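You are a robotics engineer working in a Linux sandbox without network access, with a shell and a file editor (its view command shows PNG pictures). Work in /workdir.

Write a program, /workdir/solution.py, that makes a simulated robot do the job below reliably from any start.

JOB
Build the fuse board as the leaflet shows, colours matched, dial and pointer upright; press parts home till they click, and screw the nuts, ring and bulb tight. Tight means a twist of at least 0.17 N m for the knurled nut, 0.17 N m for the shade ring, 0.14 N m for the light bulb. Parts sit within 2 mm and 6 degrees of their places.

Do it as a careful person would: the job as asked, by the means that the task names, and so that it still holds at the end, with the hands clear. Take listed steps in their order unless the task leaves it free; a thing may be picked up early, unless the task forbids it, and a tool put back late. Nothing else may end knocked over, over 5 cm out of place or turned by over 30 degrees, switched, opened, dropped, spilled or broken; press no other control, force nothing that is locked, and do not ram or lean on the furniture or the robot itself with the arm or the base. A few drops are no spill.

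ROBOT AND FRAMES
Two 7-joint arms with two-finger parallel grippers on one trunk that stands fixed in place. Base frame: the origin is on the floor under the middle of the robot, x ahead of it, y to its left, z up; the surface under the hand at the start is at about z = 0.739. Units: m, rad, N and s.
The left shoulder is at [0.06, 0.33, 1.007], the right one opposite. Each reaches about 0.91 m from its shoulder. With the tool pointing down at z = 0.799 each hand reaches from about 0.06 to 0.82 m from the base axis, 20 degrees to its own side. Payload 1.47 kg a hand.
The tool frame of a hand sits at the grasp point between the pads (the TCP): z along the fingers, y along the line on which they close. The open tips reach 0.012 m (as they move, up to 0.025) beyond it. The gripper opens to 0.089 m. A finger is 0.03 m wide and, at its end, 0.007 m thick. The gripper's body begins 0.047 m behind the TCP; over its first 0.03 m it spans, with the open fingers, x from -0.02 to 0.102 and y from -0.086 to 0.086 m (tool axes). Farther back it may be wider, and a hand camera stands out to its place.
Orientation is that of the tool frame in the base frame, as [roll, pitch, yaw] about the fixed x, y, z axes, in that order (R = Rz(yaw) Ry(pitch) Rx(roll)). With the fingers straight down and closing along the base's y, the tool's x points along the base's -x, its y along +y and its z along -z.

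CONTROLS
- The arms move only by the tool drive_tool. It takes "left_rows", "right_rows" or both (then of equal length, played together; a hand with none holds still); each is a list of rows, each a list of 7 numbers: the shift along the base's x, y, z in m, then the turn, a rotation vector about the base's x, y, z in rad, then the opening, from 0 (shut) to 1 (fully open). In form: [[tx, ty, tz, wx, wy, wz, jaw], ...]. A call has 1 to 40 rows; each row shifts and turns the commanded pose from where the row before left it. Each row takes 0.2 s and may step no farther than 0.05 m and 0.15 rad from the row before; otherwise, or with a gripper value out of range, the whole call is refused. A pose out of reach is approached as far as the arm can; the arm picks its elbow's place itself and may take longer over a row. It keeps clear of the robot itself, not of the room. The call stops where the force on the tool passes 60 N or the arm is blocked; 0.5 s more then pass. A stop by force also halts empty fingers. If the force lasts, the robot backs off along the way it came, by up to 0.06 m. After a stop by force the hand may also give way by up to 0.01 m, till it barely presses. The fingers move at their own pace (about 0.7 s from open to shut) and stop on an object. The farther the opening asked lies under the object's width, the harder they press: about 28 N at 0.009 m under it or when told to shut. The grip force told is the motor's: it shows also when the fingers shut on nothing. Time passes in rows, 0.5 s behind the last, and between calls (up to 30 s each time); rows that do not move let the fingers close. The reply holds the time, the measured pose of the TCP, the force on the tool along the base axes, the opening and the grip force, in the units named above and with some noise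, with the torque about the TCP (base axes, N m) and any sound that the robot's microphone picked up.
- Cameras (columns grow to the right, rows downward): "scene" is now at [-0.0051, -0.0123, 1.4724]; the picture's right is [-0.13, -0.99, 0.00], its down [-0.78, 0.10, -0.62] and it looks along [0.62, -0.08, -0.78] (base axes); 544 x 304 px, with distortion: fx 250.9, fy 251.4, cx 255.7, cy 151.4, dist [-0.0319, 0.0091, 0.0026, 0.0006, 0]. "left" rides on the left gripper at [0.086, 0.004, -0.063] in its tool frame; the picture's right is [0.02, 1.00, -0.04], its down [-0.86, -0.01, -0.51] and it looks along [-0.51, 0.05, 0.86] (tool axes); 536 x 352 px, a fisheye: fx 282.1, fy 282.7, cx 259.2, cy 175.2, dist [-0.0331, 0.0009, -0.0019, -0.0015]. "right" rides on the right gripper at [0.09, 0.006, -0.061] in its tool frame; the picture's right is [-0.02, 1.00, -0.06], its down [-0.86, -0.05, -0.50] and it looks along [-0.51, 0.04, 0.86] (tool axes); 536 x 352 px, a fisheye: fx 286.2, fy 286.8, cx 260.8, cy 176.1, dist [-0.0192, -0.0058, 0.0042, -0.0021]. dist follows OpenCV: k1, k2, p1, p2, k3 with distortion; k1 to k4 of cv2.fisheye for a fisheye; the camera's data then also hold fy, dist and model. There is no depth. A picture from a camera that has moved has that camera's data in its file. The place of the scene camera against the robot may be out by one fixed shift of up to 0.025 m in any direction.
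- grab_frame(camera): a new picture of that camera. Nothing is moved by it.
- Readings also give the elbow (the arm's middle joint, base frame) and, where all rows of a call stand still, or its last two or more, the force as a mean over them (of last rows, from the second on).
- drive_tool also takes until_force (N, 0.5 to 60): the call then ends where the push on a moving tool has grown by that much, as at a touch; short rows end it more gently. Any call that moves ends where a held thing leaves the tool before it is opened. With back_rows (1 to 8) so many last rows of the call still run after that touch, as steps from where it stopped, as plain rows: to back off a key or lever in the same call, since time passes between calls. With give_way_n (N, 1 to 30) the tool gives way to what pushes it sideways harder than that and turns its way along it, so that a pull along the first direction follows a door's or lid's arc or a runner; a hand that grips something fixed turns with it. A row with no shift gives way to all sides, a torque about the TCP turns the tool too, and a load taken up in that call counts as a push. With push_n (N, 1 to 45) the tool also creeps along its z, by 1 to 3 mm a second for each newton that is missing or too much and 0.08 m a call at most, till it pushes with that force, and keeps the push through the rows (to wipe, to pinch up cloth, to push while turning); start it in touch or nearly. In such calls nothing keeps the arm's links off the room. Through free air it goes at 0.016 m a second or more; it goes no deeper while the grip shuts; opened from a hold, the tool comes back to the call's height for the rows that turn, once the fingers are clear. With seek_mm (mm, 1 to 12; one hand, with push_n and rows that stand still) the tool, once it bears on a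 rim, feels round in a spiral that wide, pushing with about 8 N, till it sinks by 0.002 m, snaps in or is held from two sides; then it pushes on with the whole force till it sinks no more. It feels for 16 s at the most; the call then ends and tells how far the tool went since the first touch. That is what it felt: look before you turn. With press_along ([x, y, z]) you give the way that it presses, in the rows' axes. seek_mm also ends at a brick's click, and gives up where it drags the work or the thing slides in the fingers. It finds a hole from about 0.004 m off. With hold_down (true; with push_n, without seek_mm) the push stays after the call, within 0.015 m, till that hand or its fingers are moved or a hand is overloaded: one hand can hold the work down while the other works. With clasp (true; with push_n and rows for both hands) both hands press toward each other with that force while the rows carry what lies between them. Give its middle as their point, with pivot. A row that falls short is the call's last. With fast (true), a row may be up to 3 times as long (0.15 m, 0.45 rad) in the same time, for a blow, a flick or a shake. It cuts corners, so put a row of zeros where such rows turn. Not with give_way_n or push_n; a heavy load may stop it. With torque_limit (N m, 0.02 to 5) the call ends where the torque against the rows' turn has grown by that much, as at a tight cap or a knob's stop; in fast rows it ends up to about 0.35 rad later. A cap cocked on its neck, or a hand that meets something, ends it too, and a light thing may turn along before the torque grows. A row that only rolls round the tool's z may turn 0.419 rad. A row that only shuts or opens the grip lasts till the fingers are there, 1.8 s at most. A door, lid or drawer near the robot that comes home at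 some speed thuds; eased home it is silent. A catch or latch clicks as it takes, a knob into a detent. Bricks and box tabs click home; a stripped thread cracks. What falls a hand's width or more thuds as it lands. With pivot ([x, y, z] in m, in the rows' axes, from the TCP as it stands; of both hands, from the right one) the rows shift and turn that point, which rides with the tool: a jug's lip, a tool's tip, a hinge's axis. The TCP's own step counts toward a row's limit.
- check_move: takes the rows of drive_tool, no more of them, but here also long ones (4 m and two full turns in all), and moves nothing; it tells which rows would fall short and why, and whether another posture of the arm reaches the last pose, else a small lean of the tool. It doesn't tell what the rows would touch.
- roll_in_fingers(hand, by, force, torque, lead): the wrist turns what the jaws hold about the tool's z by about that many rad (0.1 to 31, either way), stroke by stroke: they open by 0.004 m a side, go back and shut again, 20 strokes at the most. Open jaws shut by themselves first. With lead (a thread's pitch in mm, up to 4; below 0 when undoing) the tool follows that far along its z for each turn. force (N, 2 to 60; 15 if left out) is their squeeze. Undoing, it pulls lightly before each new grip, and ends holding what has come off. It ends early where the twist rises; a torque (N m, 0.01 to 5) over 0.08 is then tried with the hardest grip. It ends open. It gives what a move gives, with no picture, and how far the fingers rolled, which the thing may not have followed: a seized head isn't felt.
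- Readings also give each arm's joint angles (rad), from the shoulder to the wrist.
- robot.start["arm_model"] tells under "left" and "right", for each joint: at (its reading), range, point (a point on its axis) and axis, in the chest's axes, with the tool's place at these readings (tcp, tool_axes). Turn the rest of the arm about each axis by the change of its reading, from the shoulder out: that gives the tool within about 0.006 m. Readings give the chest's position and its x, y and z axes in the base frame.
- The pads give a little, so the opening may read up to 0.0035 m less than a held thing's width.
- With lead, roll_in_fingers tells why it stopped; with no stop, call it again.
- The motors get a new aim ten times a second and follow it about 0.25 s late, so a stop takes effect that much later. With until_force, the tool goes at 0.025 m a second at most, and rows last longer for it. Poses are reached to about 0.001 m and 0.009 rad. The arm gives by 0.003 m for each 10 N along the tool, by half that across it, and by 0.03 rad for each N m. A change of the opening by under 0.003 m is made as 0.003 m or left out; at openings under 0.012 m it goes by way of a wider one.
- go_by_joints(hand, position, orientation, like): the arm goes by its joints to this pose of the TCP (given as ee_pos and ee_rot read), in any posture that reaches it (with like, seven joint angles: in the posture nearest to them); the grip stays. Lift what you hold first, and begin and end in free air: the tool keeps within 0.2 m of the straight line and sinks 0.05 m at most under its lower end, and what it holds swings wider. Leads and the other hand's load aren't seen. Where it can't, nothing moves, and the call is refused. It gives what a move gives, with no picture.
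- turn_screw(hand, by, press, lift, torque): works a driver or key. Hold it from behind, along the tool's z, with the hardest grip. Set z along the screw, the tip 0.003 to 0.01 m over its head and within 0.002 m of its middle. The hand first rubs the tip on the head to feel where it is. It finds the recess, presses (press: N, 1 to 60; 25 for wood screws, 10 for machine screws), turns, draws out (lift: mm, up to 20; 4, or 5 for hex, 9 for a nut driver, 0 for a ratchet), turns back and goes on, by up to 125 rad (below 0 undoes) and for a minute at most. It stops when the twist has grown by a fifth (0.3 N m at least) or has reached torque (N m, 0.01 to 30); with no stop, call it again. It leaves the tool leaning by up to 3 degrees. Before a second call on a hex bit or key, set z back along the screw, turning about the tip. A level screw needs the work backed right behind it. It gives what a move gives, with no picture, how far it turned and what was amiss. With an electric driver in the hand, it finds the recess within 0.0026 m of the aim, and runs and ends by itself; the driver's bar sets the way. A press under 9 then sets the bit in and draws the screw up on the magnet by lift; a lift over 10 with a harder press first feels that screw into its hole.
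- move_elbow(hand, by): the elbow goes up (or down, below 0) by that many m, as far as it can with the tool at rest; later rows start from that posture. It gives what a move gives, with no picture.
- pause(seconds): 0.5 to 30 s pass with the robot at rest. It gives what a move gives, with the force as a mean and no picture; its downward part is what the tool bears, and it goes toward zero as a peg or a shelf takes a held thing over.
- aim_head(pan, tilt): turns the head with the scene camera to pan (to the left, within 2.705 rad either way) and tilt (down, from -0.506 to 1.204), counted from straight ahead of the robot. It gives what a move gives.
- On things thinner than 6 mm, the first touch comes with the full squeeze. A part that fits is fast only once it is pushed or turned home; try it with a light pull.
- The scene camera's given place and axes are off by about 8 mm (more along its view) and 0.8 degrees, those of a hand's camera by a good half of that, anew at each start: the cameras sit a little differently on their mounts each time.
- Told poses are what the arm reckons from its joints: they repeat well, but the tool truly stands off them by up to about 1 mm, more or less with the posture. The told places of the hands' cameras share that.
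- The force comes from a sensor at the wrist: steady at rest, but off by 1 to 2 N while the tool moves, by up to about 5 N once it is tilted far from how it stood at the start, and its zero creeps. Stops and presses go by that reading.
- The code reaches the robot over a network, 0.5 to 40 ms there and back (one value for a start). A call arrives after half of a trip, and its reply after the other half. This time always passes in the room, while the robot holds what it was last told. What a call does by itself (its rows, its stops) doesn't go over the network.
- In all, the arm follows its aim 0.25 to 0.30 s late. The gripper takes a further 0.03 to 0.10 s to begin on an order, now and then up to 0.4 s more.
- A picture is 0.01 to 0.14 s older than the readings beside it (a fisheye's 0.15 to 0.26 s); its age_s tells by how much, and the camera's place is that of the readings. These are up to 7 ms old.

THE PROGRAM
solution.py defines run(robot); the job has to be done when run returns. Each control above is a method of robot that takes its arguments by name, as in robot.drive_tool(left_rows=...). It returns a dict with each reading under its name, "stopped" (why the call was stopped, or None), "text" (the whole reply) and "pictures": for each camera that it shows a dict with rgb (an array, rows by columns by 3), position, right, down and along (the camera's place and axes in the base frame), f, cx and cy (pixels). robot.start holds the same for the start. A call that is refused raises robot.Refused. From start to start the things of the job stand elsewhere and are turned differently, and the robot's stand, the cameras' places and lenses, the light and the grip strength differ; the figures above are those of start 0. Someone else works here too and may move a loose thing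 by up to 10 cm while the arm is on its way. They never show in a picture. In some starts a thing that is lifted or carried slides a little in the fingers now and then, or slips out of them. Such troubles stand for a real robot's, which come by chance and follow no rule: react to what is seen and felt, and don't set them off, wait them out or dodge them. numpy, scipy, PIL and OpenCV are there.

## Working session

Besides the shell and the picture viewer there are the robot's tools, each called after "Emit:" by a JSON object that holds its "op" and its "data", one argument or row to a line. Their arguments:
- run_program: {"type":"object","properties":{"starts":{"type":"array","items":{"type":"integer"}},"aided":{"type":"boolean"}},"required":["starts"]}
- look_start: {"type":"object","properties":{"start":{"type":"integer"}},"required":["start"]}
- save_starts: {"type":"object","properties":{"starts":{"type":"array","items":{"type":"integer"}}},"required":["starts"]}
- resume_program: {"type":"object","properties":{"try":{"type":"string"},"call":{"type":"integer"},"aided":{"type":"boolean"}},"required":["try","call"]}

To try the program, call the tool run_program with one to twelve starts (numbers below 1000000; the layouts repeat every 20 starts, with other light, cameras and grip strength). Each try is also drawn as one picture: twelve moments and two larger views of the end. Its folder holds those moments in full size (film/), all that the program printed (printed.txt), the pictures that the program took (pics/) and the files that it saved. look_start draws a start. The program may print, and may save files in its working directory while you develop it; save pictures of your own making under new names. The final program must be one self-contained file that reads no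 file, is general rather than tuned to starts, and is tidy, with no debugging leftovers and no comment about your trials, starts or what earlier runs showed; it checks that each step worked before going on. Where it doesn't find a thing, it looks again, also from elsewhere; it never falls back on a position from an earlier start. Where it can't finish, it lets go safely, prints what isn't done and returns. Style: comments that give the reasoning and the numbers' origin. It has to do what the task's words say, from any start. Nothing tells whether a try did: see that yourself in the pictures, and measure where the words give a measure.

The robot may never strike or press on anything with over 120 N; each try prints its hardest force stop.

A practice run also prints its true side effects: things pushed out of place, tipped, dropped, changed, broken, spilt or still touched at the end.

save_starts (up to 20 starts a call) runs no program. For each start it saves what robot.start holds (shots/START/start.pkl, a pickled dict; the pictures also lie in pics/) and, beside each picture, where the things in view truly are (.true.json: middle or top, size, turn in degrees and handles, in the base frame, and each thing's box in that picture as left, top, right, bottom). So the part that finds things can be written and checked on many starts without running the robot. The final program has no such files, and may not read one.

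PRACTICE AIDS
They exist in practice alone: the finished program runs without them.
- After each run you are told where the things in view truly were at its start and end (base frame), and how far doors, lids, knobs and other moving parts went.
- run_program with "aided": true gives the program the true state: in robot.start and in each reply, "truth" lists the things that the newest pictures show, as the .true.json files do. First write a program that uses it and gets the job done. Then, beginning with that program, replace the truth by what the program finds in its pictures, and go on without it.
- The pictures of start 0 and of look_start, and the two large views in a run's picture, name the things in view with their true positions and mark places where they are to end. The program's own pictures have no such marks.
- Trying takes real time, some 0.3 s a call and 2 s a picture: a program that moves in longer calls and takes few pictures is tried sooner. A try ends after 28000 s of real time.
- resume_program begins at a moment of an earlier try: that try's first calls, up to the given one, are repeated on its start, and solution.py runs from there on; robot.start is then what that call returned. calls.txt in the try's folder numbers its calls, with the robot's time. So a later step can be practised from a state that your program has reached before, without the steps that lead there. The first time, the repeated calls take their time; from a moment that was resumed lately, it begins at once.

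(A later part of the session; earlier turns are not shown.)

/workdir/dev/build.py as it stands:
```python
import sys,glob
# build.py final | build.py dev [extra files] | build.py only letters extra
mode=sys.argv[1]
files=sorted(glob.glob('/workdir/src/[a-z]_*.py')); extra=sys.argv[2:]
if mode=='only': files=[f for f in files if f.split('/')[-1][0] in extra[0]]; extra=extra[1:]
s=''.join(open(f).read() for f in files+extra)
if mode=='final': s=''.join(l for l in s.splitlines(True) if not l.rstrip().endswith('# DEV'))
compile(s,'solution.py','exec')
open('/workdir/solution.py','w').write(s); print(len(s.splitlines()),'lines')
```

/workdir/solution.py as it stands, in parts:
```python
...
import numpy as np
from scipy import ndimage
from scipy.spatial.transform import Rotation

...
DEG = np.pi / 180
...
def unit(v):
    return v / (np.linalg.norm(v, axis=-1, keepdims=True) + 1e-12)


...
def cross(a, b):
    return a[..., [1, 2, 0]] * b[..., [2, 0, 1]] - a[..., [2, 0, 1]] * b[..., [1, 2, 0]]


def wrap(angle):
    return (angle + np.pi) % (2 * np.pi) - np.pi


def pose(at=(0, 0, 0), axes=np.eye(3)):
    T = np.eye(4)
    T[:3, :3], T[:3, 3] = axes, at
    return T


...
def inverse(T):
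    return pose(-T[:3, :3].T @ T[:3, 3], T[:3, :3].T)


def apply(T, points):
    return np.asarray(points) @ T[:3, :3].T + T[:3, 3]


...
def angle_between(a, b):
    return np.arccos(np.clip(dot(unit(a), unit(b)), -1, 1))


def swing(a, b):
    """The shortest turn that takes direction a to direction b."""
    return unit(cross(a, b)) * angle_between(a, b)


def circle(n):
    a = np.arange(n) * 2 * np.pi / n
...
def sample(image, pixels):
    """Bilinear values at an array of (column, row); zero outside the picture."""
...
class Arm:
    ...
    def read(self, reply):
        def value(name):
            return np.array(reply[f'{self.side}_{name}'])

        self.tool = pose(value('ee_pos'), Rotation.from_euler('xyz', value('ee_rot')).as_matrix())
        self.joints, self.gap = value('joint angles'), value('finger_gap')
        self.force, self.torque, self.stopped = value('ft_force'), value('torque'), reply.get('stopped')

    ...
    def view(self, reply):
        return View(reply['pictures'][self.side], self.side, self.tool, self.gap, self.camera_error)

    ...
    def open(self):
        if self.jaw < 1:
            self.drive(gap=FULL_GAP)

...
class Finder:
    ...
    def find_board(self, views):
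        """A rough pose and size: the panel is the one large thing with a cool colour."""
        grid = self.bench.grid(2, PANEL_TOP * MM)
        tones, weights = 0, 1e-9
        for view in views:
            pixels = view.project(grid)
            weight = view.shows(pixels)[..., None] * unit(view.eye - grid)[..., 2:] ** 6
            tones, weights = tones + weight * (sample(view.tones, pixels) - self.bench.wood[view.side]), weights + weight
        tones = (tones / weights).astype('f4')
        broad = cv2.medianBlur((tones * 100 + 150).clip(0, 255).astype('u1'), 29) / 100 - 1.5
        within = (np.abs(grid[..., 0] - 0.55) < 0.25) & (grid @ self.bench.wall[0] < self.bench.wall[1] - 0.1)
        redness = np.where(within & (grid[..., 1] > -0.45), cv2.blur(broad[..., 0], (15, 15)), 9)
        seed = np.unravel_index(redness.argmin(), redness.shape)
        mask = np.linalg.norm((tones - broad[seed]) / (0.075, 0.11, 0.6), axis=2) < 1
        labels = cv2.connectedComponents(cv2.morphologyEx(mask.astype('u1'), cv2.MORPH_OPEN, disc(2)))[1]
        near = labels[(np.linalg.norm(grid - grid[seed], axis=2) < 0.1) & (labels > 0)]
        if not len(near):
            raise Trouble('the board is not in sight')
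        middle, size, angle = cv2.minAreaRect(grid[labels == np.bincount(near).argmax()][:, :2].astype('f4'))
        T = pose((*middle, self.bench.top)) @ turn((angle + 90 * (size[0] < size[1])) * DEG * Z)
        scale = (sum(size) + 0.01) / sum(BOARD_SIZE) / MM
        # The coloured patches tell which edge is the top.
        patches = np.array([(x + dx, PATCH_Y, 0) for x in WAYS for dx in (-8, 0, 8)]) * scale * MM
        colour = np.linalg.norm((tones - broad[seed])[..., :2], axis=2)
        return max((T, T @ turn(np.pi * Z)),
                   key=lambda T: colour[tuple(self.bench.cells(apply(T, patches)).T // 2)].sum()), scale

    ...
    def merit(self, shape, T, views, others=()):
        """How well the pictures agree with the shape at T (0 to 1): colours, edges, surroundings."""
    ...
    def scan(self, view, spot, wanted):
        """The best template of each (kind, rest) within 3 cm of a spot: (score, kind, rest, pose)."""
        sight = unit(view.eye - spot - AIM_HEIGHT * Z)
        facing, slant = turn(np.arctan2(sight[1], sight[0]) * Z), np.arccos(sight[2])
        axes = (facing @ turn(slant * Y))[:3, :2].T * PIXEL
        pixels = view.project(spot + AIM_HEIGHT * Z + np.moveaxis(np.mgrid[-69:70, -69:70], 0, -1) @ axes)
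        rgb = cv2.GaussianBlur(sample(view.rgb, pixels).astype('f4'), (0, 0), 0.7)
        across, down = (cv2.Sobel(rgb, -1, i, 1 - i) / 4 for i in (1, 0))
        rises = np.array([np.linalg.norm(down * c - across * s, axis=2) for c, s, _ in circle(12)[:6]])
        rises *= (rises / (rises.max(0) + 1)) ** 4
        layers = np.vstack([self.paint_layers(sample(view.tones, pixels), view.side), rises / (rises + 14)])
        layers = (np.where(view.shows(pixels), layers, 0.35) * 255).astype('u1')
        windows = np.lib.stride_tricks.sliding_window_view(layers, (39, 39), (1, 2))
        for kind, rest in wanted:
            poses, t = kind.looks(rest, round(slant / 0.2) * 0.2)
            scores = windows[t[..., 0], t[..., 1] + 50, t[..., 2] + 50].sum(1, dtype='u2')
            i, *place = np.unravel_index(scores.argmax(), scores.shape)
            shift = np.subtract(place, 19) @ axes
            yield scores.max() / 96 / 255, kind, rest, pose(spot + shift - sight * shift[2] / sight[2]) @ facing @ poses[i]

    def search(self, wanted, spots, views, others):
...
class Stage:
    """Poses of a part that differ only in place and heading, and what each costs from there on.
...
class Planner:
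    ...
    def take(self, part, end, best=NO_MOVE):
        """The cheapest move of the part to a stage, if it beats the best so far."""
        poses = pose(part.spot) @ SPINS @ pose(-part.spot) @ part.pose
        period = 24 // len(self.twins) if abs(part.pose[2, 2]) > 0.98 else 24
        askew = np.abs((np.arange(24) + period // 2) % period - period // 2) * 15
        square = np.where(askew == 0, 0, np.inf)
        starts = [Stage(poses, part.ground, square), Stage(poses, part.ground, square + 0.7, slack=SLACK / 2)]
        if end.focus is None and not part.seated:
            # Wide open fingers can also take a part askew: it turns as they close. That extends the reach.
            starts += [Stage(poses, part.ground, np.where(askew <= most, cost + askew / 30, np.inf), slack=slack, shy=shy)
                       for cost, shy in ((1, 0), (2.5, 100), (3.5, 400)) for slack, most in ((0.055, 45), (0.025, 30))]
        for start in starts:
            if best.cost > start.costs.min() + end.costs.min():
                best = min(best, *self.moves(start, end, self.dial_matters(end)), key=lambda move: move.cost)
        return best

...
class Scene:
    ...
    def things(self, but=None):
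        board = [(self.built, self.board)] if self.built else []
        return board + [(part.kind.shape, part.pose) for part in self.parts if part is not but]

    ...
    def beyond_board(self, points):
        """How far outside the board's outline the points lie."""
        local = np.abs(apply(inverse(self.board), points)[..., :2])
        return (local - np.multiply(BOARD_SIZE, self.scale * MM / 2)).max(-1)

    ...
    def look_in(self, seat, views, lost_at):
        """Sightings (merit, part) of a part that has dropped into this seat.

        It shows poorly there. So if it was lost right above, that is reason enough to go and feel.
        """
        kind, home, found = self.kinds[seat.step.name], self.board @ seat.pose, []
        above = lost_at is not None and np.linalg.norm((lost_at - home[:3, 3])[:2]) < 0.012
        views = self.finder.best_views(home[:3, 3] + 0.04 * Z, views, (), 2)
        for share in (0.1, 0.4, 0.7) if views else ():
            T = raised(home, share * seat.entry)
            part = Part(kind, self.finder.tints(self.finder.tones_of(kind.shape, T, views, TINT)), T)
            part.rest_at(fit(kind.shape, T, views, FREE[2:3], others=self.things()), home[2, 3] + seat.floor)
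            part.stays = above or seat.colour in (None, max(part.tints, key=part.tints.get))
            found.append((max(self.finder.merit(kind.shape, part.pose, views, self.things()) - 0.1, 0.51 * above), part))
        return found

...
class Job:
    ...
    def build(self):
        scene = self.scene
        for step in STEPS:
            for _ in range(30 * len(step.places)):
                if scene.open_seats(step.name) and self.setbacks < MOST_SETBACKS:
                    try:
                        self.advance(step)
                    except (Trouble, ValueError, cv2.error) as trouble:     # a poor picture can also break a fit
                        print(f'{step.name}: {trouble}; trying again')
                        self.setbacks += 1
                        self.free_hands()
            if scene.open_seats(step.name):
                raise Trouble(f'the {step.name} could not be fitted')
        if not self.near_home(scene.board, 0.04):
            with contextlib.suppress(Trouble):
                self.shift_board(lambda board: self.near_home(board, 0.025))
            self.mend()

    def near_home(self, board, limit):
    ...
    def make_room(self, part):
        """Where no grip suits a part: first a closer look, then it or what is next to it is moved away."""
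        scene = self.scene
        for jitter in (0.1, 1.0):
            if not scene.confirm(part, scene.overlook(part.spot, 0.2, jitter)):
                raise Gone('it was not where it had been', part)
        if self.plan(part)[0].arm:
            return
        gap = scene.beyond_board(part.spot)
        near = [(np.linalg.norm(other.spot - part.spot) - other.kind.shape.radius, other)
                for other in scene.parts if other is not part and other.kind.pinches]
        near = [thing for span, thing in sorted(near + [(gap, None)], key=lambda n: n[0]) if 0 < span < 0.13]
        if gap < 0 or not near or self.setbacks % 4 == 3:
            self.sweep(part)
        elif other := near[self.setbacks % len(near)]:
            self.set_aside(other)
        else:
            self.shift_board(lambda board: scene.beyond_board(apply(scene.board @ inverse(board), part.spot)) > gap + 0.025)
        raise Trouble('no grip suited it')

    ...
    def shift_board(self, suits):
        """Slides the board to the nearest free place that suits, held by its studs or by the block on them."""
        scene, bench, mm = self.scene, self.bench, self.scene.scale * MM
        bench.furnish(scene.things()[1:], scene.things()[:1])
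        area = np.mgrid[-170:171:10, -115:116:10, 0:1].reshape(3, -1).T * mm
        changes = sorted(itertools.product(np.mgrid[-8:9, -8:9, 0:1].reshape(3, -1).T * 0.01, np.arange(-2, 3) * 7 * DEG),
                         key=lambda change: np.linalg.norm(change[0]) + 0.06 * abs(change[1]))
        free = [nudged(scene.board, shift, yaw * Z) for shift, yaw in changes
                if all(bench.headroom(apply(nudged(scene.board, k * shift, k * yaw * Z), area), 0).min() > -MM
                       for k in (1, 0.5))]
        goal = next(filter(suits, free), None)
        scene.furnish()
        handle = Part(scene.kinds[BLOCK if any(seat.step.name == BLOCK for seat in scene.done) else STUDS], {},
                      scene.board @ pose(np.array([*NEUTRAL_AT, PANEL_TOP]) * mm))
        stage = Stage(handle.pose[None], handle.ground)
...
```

```bash
cd /workdir && cat > /tmp/e.py <<'EOF'
import sys,glob
def rep(old,new):
    hits=[f for f in glob.glob('src/[a-z]_*.py') if old in open(f).read()]
    assert len(hits)==1,(old,hits)
    s=open(hits[0]).read(); assert s.count(old)==1,old
    open(hits[0],'w').write(s.replace(old,new))
rep("from scipy import ndimage\n","")
rep('''def wrap(angle):
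    return (angle + np.pi) % (2 * np.pi) - np.pi


''','')
rep('''def swing(a, b):
    """The shortest turn that takes direction a to direction b."""
    return unit(cross(a, b)) * angle_between(a, b)


''','')
rep("            tones, weights = tones + weight * (sample(view.tones, pixels) - self.bench.wood[view.side]), weights + weight\n",
    "            tones = tones + weight * (sample(view.tones, pixels) - self.bench.wood[view.side])\n            weights = weights + weight\n")
rep("            yield scores.max() / 96 / 255, kind, rest, pose(spot + shift - sight * shift[2] / sight[2]) @ facing @ poses[i]\n",
    "            yield (scores.max() / 96 / 255, kind, rest,\n                   pose(spot + shift - sight * shift[2] / sight[2]) @ facing @ poses[i])\n")
rep("            starts += [Stage(poses, part.ground, np.where(askew <= most, cost + askew / 30, np.inf), slack=slack, shy=shy)\n",
    "            starts += [Stage(poses, part.ground, np.where(askew <= most, cost + askew / 30, np.inf),\n                             slack=slack, shy=shy)\n")
rep("            found.append((max(self.finder.merit(kind.shape, part.pose, views, self.things()) - 0.1, 0.51 * above), part))\n",
    "            likeness = self.finder.merit(kind.shape, part.pose, views, self.things())\n            found.append((max(likeness - 0.1, 0.51 * above), part))\n")
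rep("            self.shift_board(lambda board: scene.beyond_board(apply(scene.board @ inverse(board), part.spot)) > gap + 0.025)\n",
    "            self.shift_board(\n                lambda board: scene.beyond_board(apply(scene.board @ inverse(board), part.spot)) > gap + 0.025)\n")
rep("""        changes = sorted(itertools.product(np.mgrid[-8:9, -8:9, 0:1].reshape(3, -1).T * 0.01, np.arange(-2, 3) * 7 * DEG),
""","""        shifts = np.mgrid[-8:9, -8:9, 0:1].reshape(3, -1).T * 0.01
        changes = sorted(itertools.product(shifts, np.arange(-2, 3) * 7 * DEG),
""")
EOF
python3 /tmp/e.py && python3 dev/build.py final && python3 -m py_compile solution.py && python3 dev/unused.py; awk 'length>120{print FNR": "length}' solution.py; diff -r src dev/src_044; grep -n "likeness" solution.py; grep -nE "open\(|np\.load|imread|pickle|import " solution.py
```

```text
2506 lines
def run 2493
diff -r src/a_head.py dev/src_044/a_head.py
11a12
> from scipy import ndimage
40a42,45
> def wrap(angle):
>     return (angle + np.pi) % (2 * np.pi) - np.pi
> 
> 
73a79,83
> 
> 
> def swing(a, b):
>     """The shortest turn that takes direction a to direction b."""
>     return unit(cross(a, b)) * angle_between(a, b)
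diff -r src/h_find.py dev/src_044/h_find.py
35,36c35
<             tones = tones + weight * (sample(view.tones, pixels) - self.bench.wood[view.side])
<             weights = weights + weight
---
>             tones, weights = tones + weight * (sample(view.tones, pixels) - self.bench.wood[view.side]), weights + weight
156,157c155
<             yield (scores.max() / 96 / 255, kind, rest,
<                    pose(spot + shift - sight * shift[2] / sight[2]) @ facing @ poses[i])
---
>             yield scores.max() / 96 / 255, kind, rest, pose(spot + shift - sight * shift[2] / sight[2]) @ facing @ poses[i]
diff -r src/i_plan.py dev/src_044/i_plan.py
154,155c154
<             starts += [Stage(poses, part.ground, np.where(askew <= most, cost + askew / 30, np.inf),
<                              slack=slack, shy=shy)
---
>             starts += [Stage(poses, part.ground, np.where(askew <= most, cost + askew / 30, np.inf), slack=slack, shy=shy)
diff -r src/j_scene.py dev/src_044/j_scene.py
170,171c170
<             likeness = self.finder.merit(kind.shape, part.pose, views, self.things())
<             found.append((max(likeness - 0.1, 0.51 * above), part))
---
>             found.append((max(self.finder.merit(kind.shape, part.pose, views, self.things()) - 0.1, 0.51 * above), part))
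diff -r src/l_job.py dev/src_044/l_job.py
145,146c145
<             self.shift_board(
<                 lambda board: scene.beyond_board(apply(scene.board @ inverse(board), part.spot)) > gap + 0.025)
---
>             self.shift_board(lambda board: scene.beyond_board(apply(scene.board @ inverse(board), part.spot)) > gap + 0.025)
201,202c200
<         shifts = np.mgrid[-8:9, -8:9, 0:1].reshape(3, -1).T * 0.01
<         changes = sorted(itertools.product(shifts, np.arange(-2, 3) * 7 * DEG),
---
>         changes = sorted(itertools.product(np.mgrid[-8:9, -8:9, 0:1].reshape(3, -1).T * 0.01, np.arange(-2, 3) * 7 * DEG),
1809:            likeness = self.finder.merit(kind.shape, part.pose, views, self.things())
1810:            found.append((max(likeness - 0.1, 0.51 * above), part))
6:import collections
7:import contextlib
8:import itertools
10:import cv2
11:import numpy as np
12:from scipy.spatial.transform import Rotation
886:    def open(self):
1141:        self.open()
2186:            arm.open()
2281:        arm.open()
2301:        arm.open()
2315:            arm.open()
```

Emit:
{"op": "run_program", "data": {
  "starts": [120,121,122,123,124,125,126,127,128,129]
}}

```text
start 120: the program ran to its end; ended at 2278 s after 1619 calls; force stops 0; side effects: none; picture: runs/045_start120/film.png
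truly, at the start (base frame, m): fuse board middle [0.677, -0.101, 0.772], turned -87.0 degrees; neutral block middle [0.434, 0.261, 0.748], turned -15.0 degrees; brass link middle [0.442, -0.178, 0.745], turned 33.0 degrees; red-marked fuse base middle [0.647, -0.435, 0.753], turned 89.0 degrees; red-marked fuse carrier middle [0.644, -0.492, 0.752], turned 83.0 degrees; pilot lamp middle [0.692, 0.17, 0.753], turned -145.0 degrees; blue-marked fuse base middle [0.759, 0.313, 0.753], turned -77.0 degrees; blue-marked fuse carrier middle [0.828, 0.075, 0.752], turned -107.0 degrees; pilot lamp middle [0.831, 0.0, 0.753], turned 74.0 degrees; yellow-marked fuse base middle [0.663, -0.382, 0.753], turned -85.0 degrees; yellow-marked fuse carrier middle [0.612, 0.286, 0.752], turned 71.0 degrees; pilot lamp middle [0.689, 0.1, 0.753], turned 31.0 degrees; voltmeter middle [0.592, -0.306, 0.755], turned -119.0 degrees; selector knob middle [0.475, 0.194, 0.75], turned -73.0 degrees; cable bush middle [0.872, -0.539, 0.75], turned -16.0 degrees; cable bush middle [0.38, 0.002, 0.75], turned 161.0 degrees
truly, at the end (base frame, m): fuse board middle [0.674, -0.101, 0.772], turned -87.0 degrees; neutral block middle [0.638, -0.217, 0.786], turned -87.0 degrees; brass link middle [0.639, -0.216, 0.8], turned 93.0 degrees; red-marked fuse base middle [0.655, -0.05, 0.791], turned -87.0 degrees; red-marked fuse carrier middle [0.655, -0.05, 0.808], turned -87.0 degrees; pilot lamp middle [0.736, -0.046, 0.776], turned -115.0 degrees; blue-marked fuse base middle [0.657, -0.102, 0.791], turned -87.0 degrees; blue-marked fuse carrier middle [0.657, -0.102, 0.808], turned 93.0 degrees; pilot lamp middle [0.738, -0.098, 0.776], turned 139.0 degrees; yellow-marked fuse base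 middle [0.66, -0.154, 0.791], turned 93.0 degrees; yellow-marked fuse carrier middle [0.66, -0.154, 0.808], turned -87.0 degrees; pilot lamp middle [0.741, -0.15, 0.776], turned -120.0 degrees; voltmeter middle [0.721, 0.013, 0.774], turned -88.0 degrees; selector knob middle [0.632, 0.008, 0.788], turned -87.0 degrees; cable bush middle [0.594, -0.132, 0.776], turned -4.0 degrees; cable bush middle [0.592, -0.079, 0.776], turned 140.0 degrees
The fuse board is built.

start 121: the program ran to its end; ended at 1971 s after 1340 calls; force stops 0; side effects: none; picture: runs/045_start121/film.png
truly, at the start (base frame, m): fuse board middle [0.624, 0.03, 0.772], turned -79.0 degrees; neutral block middle [0.388, -0.012, 0.746], turned 41.0 degrees; brass link middle [0.445, -0.11, 0.743], turned -175.0 degrees; yellow-marked fuse base middle [0.579, 0.359, 0.751], turned 0.0 degrees; yellow-marked fuse carrier middle [0.507, -0.351, 0.75], turned -119.0 degrees; pilot lamp middle [0.762, 0.25, 0.751], turned -44.0 degrees; red-marked fuse base middle [0.357, 0.338, 0.751], turned 130.0 degrees; red-marked fuse carrier middle [0.797, 0.344, 0.75], turned -107.0 degrees; pilot lamp middle [0.477, 0.356, 0.751], turned -19.0 degrees; blue-marked fuse base middle [0.751, 0.418, 0.751], turned 72.0 degrees; blue-marked fuse carrier middle [0.852, -0.44, 0.75], turned -98.0 degrees; pilot lamp middle [0.522, 0.247, 0.751], turned 92.0 degrees; voltmeter middle [0.656, 0.262, 0.754], turned -103.0 degrees; selector knob middle [0.569, -0.272, 0.748], turned -113.0 degrees; cable bush middle [0.705, -0.269, 0.748], turned 26.0 degrees; cable bush middle [0.37, -0.316, 0.748], turned 128.0 degrees
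truly, at the end (base frame, m): fuse board middle [0.623, 0.03, 0.772], turned -79.0 degrees; neutral block middle [0.602, -0.098, 0.786], turned 101.0 degrees; brass link middle [0.603, -0.097, 0.801], turned 101.0 degrees; yellow-marked fuse base middle [0.595, 0.081, 0.791], turned -79.0 degrees; yellow-marked fuse carrier middle [0.595, 0.081, 0.81], turned 101.0 degrees; pilot lamp middle [0.68, 0.097, 0.776], turned -125.0 degrees; red-marked fuse base middle [0.605, 0.026, 0.791], turned 101.0 degrees; red-marked fuse carrier middle [0.605, 0.026, 0.811], turned 101.0 degrees; pilot lamp middle [0.691, 0.043, 0.776], turned 70.0 degrees; blue-marked fuse base middle [0.616, -0.028, 0.791], turned -79.0 degrees; blue-marked fuse carrier middle [0.616, -0.028, 0.81], turned -79.0 degrees; pilot lamp middle [0.701, -0.012, 0.776], turned -140.0 degrees; voltmeter middle [0.655, 0.157, 0.774], turned -80.0 degrees; selector knob middle [0.562, 0.139, 0.789], turned -79.0 degrees; cable bush middle [0.533, 0.041, 0.776], turned 60.0 degrees; cable bush middle [0.543, -0.015, 0.776], turned -107.0 degrees
brass link: it slipped out of the fingers; trying again
knurled nut: it slipped out of the fingers; trying again
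light bulb: it has slid in the fingers; trying again
The fuse board is built.

start 122: the program ran to its end; ended at 2303 s after 1560 calls; force stops 0; side effects: none; picture: runs/045_start122/film.png
truly, at the start (base frame, m): fuse board middle [0.629, 0.057, 0.773], turned -71.0 degrees; neutral block middle [0.457, -0.052, 0.747], turned 114.0 degrees; brass link middle [0.543, -0.188, 0.744], turned 124.0 degrees; red-marked fuse base middle [0.784, 0.225, 0.752], turned 0.0 degrees; red-marked fuse carrier middle [0.87, -0.226, 0.751], turned -93.0 degrees; pilot lamp middle [0.463, 0.3, 0.752], turned -7.0 degrees; blue-marked fuse base middle [0.705, 0.406, 0.752], turned -136.0 degrees; blue-marked fuse carrier middle [0.858, 0.414, 0.751], turned -69.0 degrees; pilot lamp middle [0.675, 0.545, 0.752], turned -48.0 degrees; yellow-marked fuse base middle [0.604, 0.336, 0.752], turned 89.0 degrees; yellow-marked fuse carrier middle [0.66, -0.206, 0.751], turned 32.0 degrees; pilot lamp middle [0.573, 0.538, 0.752], turned -176.0 degrees; voltmeter middle [0.418, 0.128, 0.755], turned 117.0 degrees; selector knob middle [0.48, -0.428, 0.749], turned -119.0 degrees; cable bush middle [0.862, -0.299, 0.749], turned 149.0 degrees; cable bush middle [0.69, -0.139, 0.749], turned -80.0 degrees
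truly, at the end (base frame, m): fuse board middle [0.628, 0.057, 0.773], turned -71.0 degrees; neutral block middle [0.626, -0.071, 0.788], turned 109.0 degrees; brass link middle [0.625, -0.072, 0.803], turned 109.0 degrees; red-marked fuse base middle [0.592, 0.103, 0.793], turned -71.0 degrees; red-marked fuse carrier middle [0.592, 0.103, 0.811], turned -71.0 degrees; pilot lamp middle [0.674, 0.132, 0.777], turned -146.0 degrees; blue-marked fuse base middle [0.61, 0.051, 0.793], turned -71.0 degrees; blue-marked fuse carrier middle [0.61, 0.051, 0.812], turned 110.0 degrees; pilot lamp middle [0.692, 0.079, 0.777], turned -178.0 degrees; yellow-marked fuse base middle [0.629, -0.001, 0.793], turned -71.0 degrees; yellow-marked fuse carrier middle [0.629, -0.002, 0.812], turned -70.0 degrees; pilot lamp middle [0.71, 0.027, 0.777], turned -53.0 degrees; voltmeter middle [0.641, 0.187, 0.775], turned -71.0 degrees; selector knob middle [0.551, 0.156, 0.79], turned -71.0 degrees; cable bush middle [0.537, 0.055, 0.777], turned 149.0 degrees; cable bush middle [0.555, 0.002, 0.777], turned 29.0 degrees
fuse base: it slipped out of the fingers; trying again
fuse base: the hand met something; trying again
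fuse base: the hand met something; trying again
fuse base: the fingers shut on nothing; trying again
fuse carrier: it slipped out of the fingers; trying again
fuse carrier: it slipped out of the fingers; trying again
The fuse board is built.

start 123: the program ran to its end; ended at 2240 s after 1559 calls; force stops 0; side effects: none; picture: runs/045_start123/film.png
truly, at the start (base frame, m): fuse board middle [0.587, 0.082, 0.77], turned -100.0 degrees; neutral block middle [0.657, 0.308, 0.744], turned 121.0 degrees; brass link middle [0.38, -0.071, 0.741], turned 94.0 degrees; red-marked fuse base middle [0.375, 0.3, 0.749], turned 85.0 degrees; red-marked fuse carrier middle [0.548, 0.38, 0.748], turned 160.0 degrees; pilot lamp middle [0.361, 0.369, 0.749], turned -113.0 degrees; blue-marked fuse base middle [0.746, 0.298, 0.749], turned -166.0 degrees; blue-marked fuse carrier middle [0.708, 0.469, 0.748], turned -50.0 degrees; pilot lamp middle [0.595, 0.548, 0.749], turned -92.0 degrees; yellow-marked fuse base middle [0.456, -0.162, 0.749], turned 45.0 degrees; yellow-marked fuse carrier middle [0.258, 0.288, 0.748], turned -160.0 degrees; pilot lamp middle [0.456, 0.434, 0.749], turned -15.0 degrees; voltmeter middle [0.569, -0.162, 0.752], turned 113.0 degrees; selector knob middle [0.571, -0.385, 0.746], turned 61.0 degrees; cable bush middle [0.672, -0.158, 0.745], turned 74.0 degrees; cable bush middle [0.756, -0.172, 0.745], turned 18.0 degrees
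truly, at the end (base frame, m): fuse board middle [0.588, 0.081, 0.77], turned -100.0 degrees; neutral block middle [0.522, -0.034, 0.785], turned 81.0 degrees; brass link middle [0.522, -0.033, 0.801], turned 80.0 degrees; red-marked fuse base middle [0.579, 0.141, 0.79], turned 80.0 degrees; red-marked fuse carrier middle [0.579, 0.141, 0.81], turned -99.0 degrees; pilot lamp middle [0.667, 0.126, 0.775], turned 159.0 degrees; blue-marked fuse base middle [0.569, 0.084, 0.79], turned -100.0 degrees; blue-marked fuse carrier middle [0.569, 0.084, 0.81], turned 80.0 degrees; pilot lamp middle [0.657, 0.069, 0.775], turned -100.0 degrees; yellow-marked fuse base middle [0.559, 0.028, 0.79], turned 80.0 degrees; yellow-marked fuse carrier middle [0.559, 0.028, 0.81], turned -99.0 degrees; pilot lamp middle [0.648, 0.013, 0.775], turned -80.0 degrees; voltmeter middle [0.665, 0.192, 0.773], turned -101.0 degrees; selector knob middle [0.568, 0.209, 0.788], turned -100.0 degrees; cable bush middle [0.504, 0.125, 0.775], turned -14.0 degrees; cable bush middle [0.495, 0.068, 0.775], turned 42.0 degrees
pilot lamp: it has slid in the fingers; trying again
The fuse board is built.

start 124: the program ran to its end; ended at 2089 s after 1426 calls; force stops 0; side effects: none; picture: runs/045_start124/film.png
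truly, at the start (base frame, m): fuse board middle [0.612, -0.021, 0.785], turned -79.0 degrees; neutral block middle [0.609, -0.24, 0.759], turned 79.0 degrees; brass link middle [0.683, 0.267, 0.756], turned 68.0 degrees; blue-marked fuse base middle [0.482, 0.362, 0.764], turned -168.0 degrees; blue-marked fuse carrier middle [0.506, 0.213, 0.763], turned 39.0 degrees; pilot lamp middle [0.811, 0.231, 0.764], turned 48.0 degrees; yellow-marked fuse base middle [0.408, -0.469, 0.764], turned -160.0 degrees; yellow-marked fuse carrier middle [0.595, -0.453, 0.763], turned 71.0 degrees; pilot lamp middle [0.758, 0.007, 0.764], turned -52.0 degrees; red-marked fuse base middle [0.752, 0.398, 0.764], turned 86.0 degrees; red-marked fuse carrier middle [0.41, 0.256, 0.763], turned 23.0 degrees; pilot lamp middle [0.654, 0.331, 0.764], turned 11.0 degrees; voltmeter middle [0.389, -0.141, 0.767], turned -142.0 degrees; selector knob middle [0.347, 0.083, 0.761], turned -12.0 degrees; cable bush middle [0.815, -0.466, 0.761], turned 21.0 degrees; cable bush middle [0.739, -0.287, 0.761], turned -126.0 degrees
truly, at the end (base frame, m): fuse board middle [0.611, -0.021, 0.785], turned -79.0 degrees; neutral block middle [0.592, -0.15, 0.8], turned 101.0 degrees; brass link middle [0.592, -0.151, 0.815], turned 102.0 degrees; blue-marked fuse base middle [0.582, 0.03, 0.805], turned 101.0 degrees; blue-marked fuse carrier middle [0.582, 0.03, 0.824], turned -79.0 degrees; pilot lamp middle [0.668, 0.047, 0.789], turned -135.0 degrees; yellow-marked fuse base middle [0.593, -0.025, 0.805], turned -78.0 degrees; yellow-marked fuse carrier middle [0.593, -0.025, 0.824], turned -78.0 degrees; pilot lamp middle [0.68, -0.008, 0.789], turned -15.0 degrees; red-marked fuse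 base middle [0.605, -0.08, 0.805], turned -79.0 degrees; red-marked fuse carrier middle [0.605, -0.08, 0.824], turned -78.0 degrees; pilot lamp middle [0.691, -0.063, 0.789], turned 147.0 degrees; voltmeter middle [0.643, 0.108, 0.787], turned -79.0 degrees; selector knob middle [0.548, 0.089, 0.802], turned -78.0 degrees; cable bush middle [0.531, -0.067, 0.789], turned 78.0 degrees; cable bush middle [0.52, -0.011, 0.789], turned 138.0 degrees
pilot lamp: the fingers shut on nothing; trying again
The fuse board is built.

start 125: the program ran to its end; ended at 2169 s after 1428 calls; force stops 0; side effects: none; picture: runs/045_start125/film.png
truly, at the start (base frame, m): fuse board middle [0.596, -0.096, 0.768], turned -90.0 degrees; neutral block middle [0.577, 0.209, 0.741], turned -57.0 degrees; brass link middle [0.481, -0.425, 0.738], turned -119.0 degrees; yellow-marked fuse base middle [0.513, -0.513, 0.746], turned 84.0 degrees; yellow-marked fuse carrier middle [0.363, -0.139, 0.745], turned 59.0 degrees; pilot lamp middle [0.723, 0.315, 0.746], turned 132.0 degrees; red-marked fuse base middle [0.412, 0.275, 0.746], turned 169.0 degrees; red-marked fuse carrier middle [0.526, -0.315, 0.745], turned -97.0 degrees; pilot lamp middle [0.805, 0.134, 0.746], turned -73.0 degrees; blue-marked fuse base middle [0.679, -0.371, 0.746], turned 160.0 degrees; blue-marked fuse carrier middle [0.715, 0.128, 0.745], turned 173.0 degrees; pilot lamp middle [0.36, 0.121, 0.746], turned -35.0 degrees; voltmeter middle [0.903, 0.252, 0.749], turned -70.0 degrees; selector knob middle [0.461, -0.36, 0.743], turned -75.0 degrees; cable bush middle [0.748, -0.133, 0.743], turned -167.0 degrees; cable bush middle [0.342, -0.195, 0.743], turned 9.0 degrees
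truly, at the end (base frame, m): fuse board middle [0.596, -0.098, 0.768], turned -89.0 degrees; neutral block middle [0.551, -0.224, 0.783], turned -89.0 degrees; brass link middle [0.551, -0.224, 0.799], turned -90.0 degrees; yellow-marked fuse base middle [0.576, -0.041, 0.788], turned 91.0 degrees; yellow-marked fuse carrier middle [0.576, -0.041, 0.808], turned -90.0 degrees; pilot lamp middle [0.666, -0.04, 0.772], turned -13.0 degrees; red-marked fuse base middle [0.577, -0.099, 0.788], turned 90.0 degrees; red-marked fuse carrier middle [0.577, -0.099, 0.808], turned 90.0 degrees; pilot lamp middle [0.667, -0.098, 0.772], turned 98.0 degrees; blue-marked fuse base middle [0.577, -0.156, 0.788], turned -90.0 degrees; blue-marked fuse carrier middle [0.577, -0.156, 0.808], turned 90.0 degrees; pilot lamp middle [0.667, -0.155, 0.772], turned -57.0 degrees; voltmeter middle [0.652, 0.025, 0.77], turned -90.0 degrees; selector knob middle [0.554, 0.024, 0.786], turned -91.0 degrees; cable bush middle [0.506, -0.07, 0.772], turned 21.0 degrees; cable bush middle [0.506, -0.129, 0.772], turned -22.0 degrees
pilot lamp: it has slid in the fingers; trying again
fuse base: it has slid in the fingers; trying again
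fuse base: it has slid in the fingers; trying again
fuse carrier: it has slid in the fingers; trying again
brass link: it has slid in the fingers; trying again
knurled nut: it slipped out of the fingers; trying again
knurled nut: it slipped out of the fingers; trying again
The fuse board is built.

start 126: the program ran to its end; ended at 2295 s after 1692 calls; force stops 0; side effects: none; picture: runs/045_start126/film.png
truly, at the start (base frame, m): fuse board middle [0.669, 0.057, 0.777], turned -77.0 degrees; neutral block middle [0.571, 0.408, 0.753], turned 45.0 degrees; brass link middle [0.642, -0.15, 0.75], turned 120.0 degrees; yellow-marked fuse base middle [0.619, 0.283, 0.757], turned 46.0 degrees; yellow-marked fuse carrier middle [0.506, 0.095, 0.756], turned 12.0 degrees; pilot lamp middle [0.828, -0.024, 0.757], turned -91.0 degrees; red-marked fuse base middle [0.664, 0.534, 0.757], turned -1.0 degrees; red-marked fuse carrier middle [0.44, 0.23, 0.756], turned -54.0 degrees; pilot lamp middle [0.461, 0.174, 0.757], turned 88.0 degrees; blue-marked fuse base middle [0.415, -0.066, 0.757], turned -30.0 degrees; blue-marked fuse carrier middle [0.734, 0.342, 0.756], turned -118.0 degrees; pilot lamp middle [0.483, 0.406, 0.757], turned 18.0 degrees; voltmeter middle [0.804, 0.405, 0.76], turned 176.0 degrees; selector knob middle [0.723, -0.364, 0.755], turned 54.0 degrees; cable bush middle [0.749, -0.179, 0.754], turned -122.0 degrees; cable bush middle [0.509, -0.324, 0.754], turned -122.0 degrees
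truly, at the end (base frame, m): fuse board middle [0.662, 0.066, 0.777], turned -76.0 degrees; neutral block middle [0.65, -0.054, 0.791], turned -76.0 degrees; brass link middle [0.649, -0.054, 0.805], turned 104.0 degrees; yellow-marked fuse base middle [0.632, 0.113, 0.795], turned 105.0 degrees; yellow-marked fuse carrier middle [0.632, 0.113, 0.813], turned 104.0 degrees; pilot lamp middle [0.711, 0.133, 0.781], turned -145.0 degrees; red-marked fuse base middle [0.645, 0.062, 0.795], turned 104.0 degrees; red-marked fuse carrier middle [0.645, 0.062, 0.813], turned 104.0 degrees; pilot lamp middle [0.724, 0.082, 0.781], turned 24.0 degrees; blue-marked fuse base middle [0.658, 0.012, 0.795], turned 104.0 degrees; blue-marked fuse carrier middle [0.658, 0.012, 0.813], turned 104.0 degrees; pilot lamp middle [0.737, 0.032, 0.781], turned 47.0 degrees; voltmeter middle [0.685, 0.188, 0.779], turned -77.0 degrees; selector knob middle [0.598, 0.166, 0.793], turned -75.0 degrees; cable bush middle [0.589, 0.021, 0.781], turned -45.0 degrees; cable bush middle [0.576, 0.072, 0.781], turned -107.0 degrees
pilot lamp: it has slid in the fingers; trying again
pilot lamp: it has slid in the fingers; trying again
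fuse carrier: it slipped out of the fingers; trying again
fuse carrier: the grip is askew; trying again
fuse carrier: the hand met something; trying again
fuse carrier: the hand met something; trying again
fuse carrier: it did not go home; trying again
fuse carrier: it is caught in its seat; trying again
The fuse board is built.

start 127: the program ran to its end; ended at 1993 s after 1322 calls; force stops 0; side effects: none; picture: runs/045_start127/film.png
truly, at the start (base frame, m): fuse board middle [0.625, -0.024, 0.782], turned -96.0 degrees; neutral block middle [0.417, 0.04, 0.754], turned -178.0 degrees; brass link middle [0.694, -0.266, 0.751], turned -118.0 degrees; yellow-marked fuse base middle [0.404, -0.327, 0.76], turned 61.0 degrees; yellow-marked fuse carrier middle [0.462, 0.416, 0.759], turned -106.0 degrees; pilot lamp middle [0.66, 0.344, 0.76], turned -97.0 degrees; blue-marked fuse base middle [0.403, 0.275, 0.76], turned 93.0 degrees; blue-marked fuse carrier middle [0.749, 0.297, 0.759], turned -46.0 degrees; pilot lamp middle [0.602, 0.456, 0.76], turned -66.0 degrees; red-marked fuse base middle [0.565, 0.268, 0.76], turned -99.0 degrees; red-marked fuse carrier middle [0.771, 0.42, 0.759], turned -137.0 degrees; pilot lamp middle [0.727, 0.227, 0.76], turned -160.0 degrees; voltmeter middle [0.578, 0.205, 0.763], turned -87.0 degrees; selector knob middle [0.787, -0.432, 0.756], turned 27.0 degrees; cable bush middle [0.923, -0.318, 0.756], turned -119.0 degrees; cable bush middle [0.601, -0.276, 0.756], turned -21.0 degrees
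truly, at the end (base frame, m): fuse board middle [0.625, -0.025, 0.782], turned -96.0 degrees; neutral block middle [0.563, -0.149, 0.797], turned 84.0 degrees; brass link middle [0.564, -0.149, 0.814], turned -96.0 degrees; yellow-marked fuse base middle [0.612, 0.036, 0.803], turned -96.0 degrees; yellow-marked fuse carrier middle [0.612, 0.036, 0.823], turned 83.0 degrees; pilot lamp middle [0.704, 0.025, 0.787], turned 35.0 degrees; blue-marked fuse base middle [0.605, -0.023, 0.803], turned 84.0 degrees; blue-marked fuse carrier middle [0.605, -0.023, 0.823], turned 84.0 degrees; pilot lamp middle [0.697, -0.034, 0.787], turned 105.0 degrees; red-marked fuse base middle [0.599, -0.082, 0.803], turned 84.0 degrees; red-marked fuse carrier middle [0.599, -0.082, 0.825], turned -96.0 degrees; pilot lamp middle [0.691, -0.093, 0.787], turned 156.0 degrees; voltmeter middle [0.698, 0.095, 0.784], turned -97.0 degrees; selector knob middle [0.597, 0.106, 0.8], turned -97.0 degrees; cable bush middle [0.536, 0.015, 0.786], turned -161.0 degrees; cable bush middle [0.529, -0.045, 0.786], turned 53.0 degrees
fuse carrier: it has slid in the fingers; trying again
fuse carrier: it has slid in the fingers; trying again
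knurled nut: the hand met something; trying again
The fuse board is built.

start 128: the program ran to its end; ended at 2005 s after 1368 calls; force stops 0; side effects: none; picture: runs/045_start128/film.png
truly, at the start (base frame, m): fuse board middle [0.594, 0.262, 0.766], turned -88.0 degrees; neutral block middle [0.348, -0.007, 0.74], turned -87.0 degrees; brass link middle [0.344, 0.155, 0.737], turned -57.0 degrees; red-marked fuse base middle [0.546, 0.663, 0.745], turned -112.0 degrees; red-marked fuse carrier middle [0.827, -0.027, 0.744], turned 110.0 degrees; pilot lamp middle [0.751, 0.374, 0.745], turned 152.0 degrees; blue-marked fuse base middle [0.618, 0.514, 0.745], turned -67.0 degrees; blue-marked fuse carrier middle [0.834, 0.565, 0.744], turned -39.0 degrees; pilot lamp middle [0.476, 0.498, 0.745], turned -8.0 degrees; yellow-marked fuse base middle [0.417, 0.404, 0.745], turned 168.0 degrees; yellow-marked fuse carrier middle [0.755, 0.297, 0.744], turned -1.0 degrees; pilot lamp middle [0.483, 0.604, 0.745], turned -56.0 degrees; voltmeter middle [0.585, -0.221, 0.748], turned 65.0 degrees; selector knob middle [0.803, 0.669, 0.742], turned 1.0 degrees; cable bush middle [0.566, 0.031, 0.742], turned -169.0 degrees; cable bush middle [0.495, -0.217, 0.742], turned -51.0 degrees
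truly, at the end (base frame, m): fuse board middle [0.592, 0.263, 0.766], turned -89.0 degrees; neutral block middle [0.55, 0.141, 0.78], turned -89.0 degrees; brass link middle [0.551, 0.141, 0.796], turned -89.0 degrees; red-marked fuse base middle [0.572, 0.318, 0.785], turned 91.0 degrees; red-marked fuse carrier middle [0.572, 0.318, 0.804], turned 91.0 degrees; pilot lamp middle [0.659, 0.32, 0.77], turned -144.0 degrees; blue-marked fuse base middle [0.573, 0.263, 0.785], turned -89.0 degrees; blue-marked fuse carrier middle [0.573, 0.263, 0.804], turned -89.0 degrees; pilot lamp middle [0.66, 0.264, 0.77], turned 68.0 degrees; yellow-marked fuse base middle [0.575, 0.207, 0.785], turned 91.0 degrees; yellow-marked fuse carrier middle [0.575, 0.207, 0.804], turned 91.0 degrees; pilot lamp middle [0.662, 0.209, 0.77], turned -42.0 degrees; voltmeter middle [0.645, 0.384, 0.768], turned -91.0 degrees; selector knob middle [0.55, 0.381, 0.783], turned -89.0 degrees; cable bush middle [0.505, 0.233, 0.77], turned -75.0 degrees; cable bush middle [0.504, 0.289, 0.77], turned 94.0 degrees
voltmeter: it has slid in the fingers; trying again
fuse base: it has slid in the fingers; trying again
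neutral block: it has slid in the fingers; trying again
The fuse board is built.

start 129: the program ran to its end; ended at 2359 s after 1607 calls; force stops 0; side effects: none; picture: runs/045_start129/film.png
truly, at the start (base frame, m): fuse board middle [0.61, 0.04, 0.777], turned -93.0 degrees; neutral block middle [0.412, -0.321, 0.75], turned 94.0 degrees; brass link middle [0.337, -0.179, 0.747], turned -33.0 degrees; blue-marked fuse base middle [0.662, 0.3, 0.755], turned 161.0 degrees; blue-marked fuse carrier middle [0.429, 0.261, 0.754], turned -21.0 degrees; pilot lamp middle [0.579, 0.519, 0.755], turned -46.0 degrees; yellow-marked fuse base middle [0.52, 0.29, 0.755], turned -32.0 degrees; yellow-marked fuse carrier middle [0.858, -0.371, 0.754], turned 69.0 degrees; pilot lamp middle [0.722, 0.261, 0.755], turned -12.0 degrees; red-marked fuse base middle [0.511, 0.464, 0.755], turned -9.0 degrees; red-marked fuse carrier middle [0.393, 0.08, 0.754], turned 86.0 degrees; pilot lamp middle [0.697, 0.449, 0.755], turned -142.0 degrees; voltmeter middle [0.625, -0.224, 0.758], turned -101.0 degrees; selector knob middle [0.645, -0.425, 0.752], turned -174.0 degrees; cable bush middle [0.39, -0.03, 0.752], turned -1.0 degrees; cable bush middle [0.746, -0.17, 0.752], turned 139.0 degrees
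truly, at the end (base frame, m): fuse board middle [0.609, 0.04, 0.777], turned -93.0 degrees; neutral block middle [0.556, -0.084, 0.792], turned 87.0 degrees; brass link middle [0.556, -0.084, 0.808], turned -93.0 degrees; blue-marked fuse base middle [0.593, 0.099, 0.798], turned 87.0 degrees; blue-marked fuse carrier middle [0.593, 0.099, 0.818], turned 87.0 degrees; pilot lamp middle [0.685, 0.095, 0.782], turned -127.0 degrees; yellow-marked fuse base middle [0.59, 0.041, 0.798], turned 87.0 degrees; yellow-marked fuse carrier middle [0.59, 0.041, 0.818], turned -93.0 degrees; pilot lamp middle [0.682, 0.036, 0.782], turned 85.0 degrees; red-marked fuse base middle [0.587, -0.017, 0.798], turned 87.0 degrees; red-marked fuse carrier middle [0.587, -0.017, 0.818], turned -93.0 degrees; pilot lamp middle [0.678, -0.022, 0.782], turned 123.0 degrees; voltmeter middle [0.674, 0.162, 0.779], turned -94.0 degrees; selector knob middle [0.575, 0.167, 0.795], turned -93.0 degrees; cable bush middle [0.52, 0.075, 0.782], turned -60.0 degrees; cable bush middle [0.517, 0.015, 0.782], turned -132.0 degrees
selector knob: the fingers shut on nothing; trying again
fuse carrier: it slipped out of the fingers; trying again
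fuse carrier: it slipped out of the fingers; trying again
fuse carrier: it has slid in the fingers; trying again
brass link: it slipped out of the fingers; trying again
The fuse board is built.
```

```bash
cd /workdir; ls runs/045_start127 runs/045_start127/film; ls runs/045_start127/pics | tail -5; head -c 1500 runs/045_start127/calls.txt; echo; tail -3 runs/045_start127/calls.txt | cut -c1-400; cat runs/045_start127/printed.txt | cut -c1-300; ls dev
```

```text
runs/045_start127:
calls.txt
film
film.png
pics
printed.txt
solution.py

runs/045_start127/film:
00_0s.png
01_75s.png
02_123s.png
03_191s.png
04_298s.png
05_456s.png
06_623s.png
07_810s.png
08_997s.png
09_1269s.png
10_1654s.png
11_1993s.png
971_right.png
977_right.json
977_right.png
981_right.json
981_right.png
1 3.3 s go_by_joints
2 8.4 s go_by_joints
3 9.2 s drive_tool
4 9.2 s grab_frame
5 10.6 s go_by_joints
6 11.3 s drive_tool
7 11.3 s grab_frame
8 12.7 s go_by_joints
9 13.4 s drive_tool
10 13.4 s grab_frame
11 17.6 s go_by_joints
12 18.6 s go_by_joints
13 19.3 s drive_tool
14 19.3 s grab_frame
15 20.7 s go_by_joints
16 21.4 s drive_tool
17 21.5 s grab_frame
18 25.5 s go_by_joints
19 26.2 s drive_tool
20 26.2 s grab_frame
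21 28.9 s go_by_joints
22 30.5 s go_by_joints
23 32.2 s go_by_joints
24 32.9 s drive_tool
25 33.0 s grab_frame
26 34.6 s go_by_joints
27 35.3 s drive_tool
28 35.3 s grab_frame
29 37.0 s go_by_joints
30 37.8 s drive_tool
31 37.8 s grab_frame
32 41.5 s go_by_joints
33 42.2 s drive_tool
34 42.3 s grab_frame
35 44.1 s go_by_joints
36 45.7 s go_by_joints
37 46.4 s drive_tool
38 46.4 s grab_frame
39 47.6 s go_by_joints
40 48.4 s drive_tool
41 48.4 s grab_frame
42 50.5 s go_by_joints
43 75.4 s go_by_joints
44 76.2 s drive_tool
45 76.2 s grab_frame
46 77.8 s drive_tool
47 81.0 s drive_tool
48 83.5 s drive_tool
49 84.5 s drive_tool
50 85.8 s drive_tool
51 86.9 s go_by_joints
52 89.9 s go_by_joints
53 93.4 s drive_tool
54 95.2 s drive_tool
55 96.3 s drive_tool
56 97.2 s drive_tool
57 98.8 s drive_tool
58 100.2 s drive_tool
59 102.1 s go_by_joints
60 102.8 s drive_tool
61 102.8 s grab_frame
62 104.2 s drive_tool
63 107.4 s drive_tool
64 110.1 s drive_tool
65 111.3 s drive_tool
66 112.0 s drive_tool
67 112.0 s grab_frame
68 113.4 s drive_tool
69 116.6 s go_by_joints
70 117
1320 1989.3 s drive_tool
1321 1990.6 s drive_tool
1322 1992.8 s go_by_joints
fuse carrier: it has slid in the fingers; trying again
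fuse carrier: it has slid in the fingers; trying again
knurled nut: the hand met something; trying again
The fuse board is built.
base.py
bias.py
build.py
cache.py
crop.py
cx.sh
dev_log.py
ed.py
fake.py
grips.py
inhand.py
inv.py
invall.sh
joints.py
lg.sh
load.py
measure.py
o.sh
only.py
pics.py
plan_all.py
plan_test.py
prep.py
presses.py
raw.py
replay.py
seats.py
show.py
src_040
src_041
src_043
src_044
sum.py
t_mend.py
unused.py
x1.py
x2.py
x_lib.py
```

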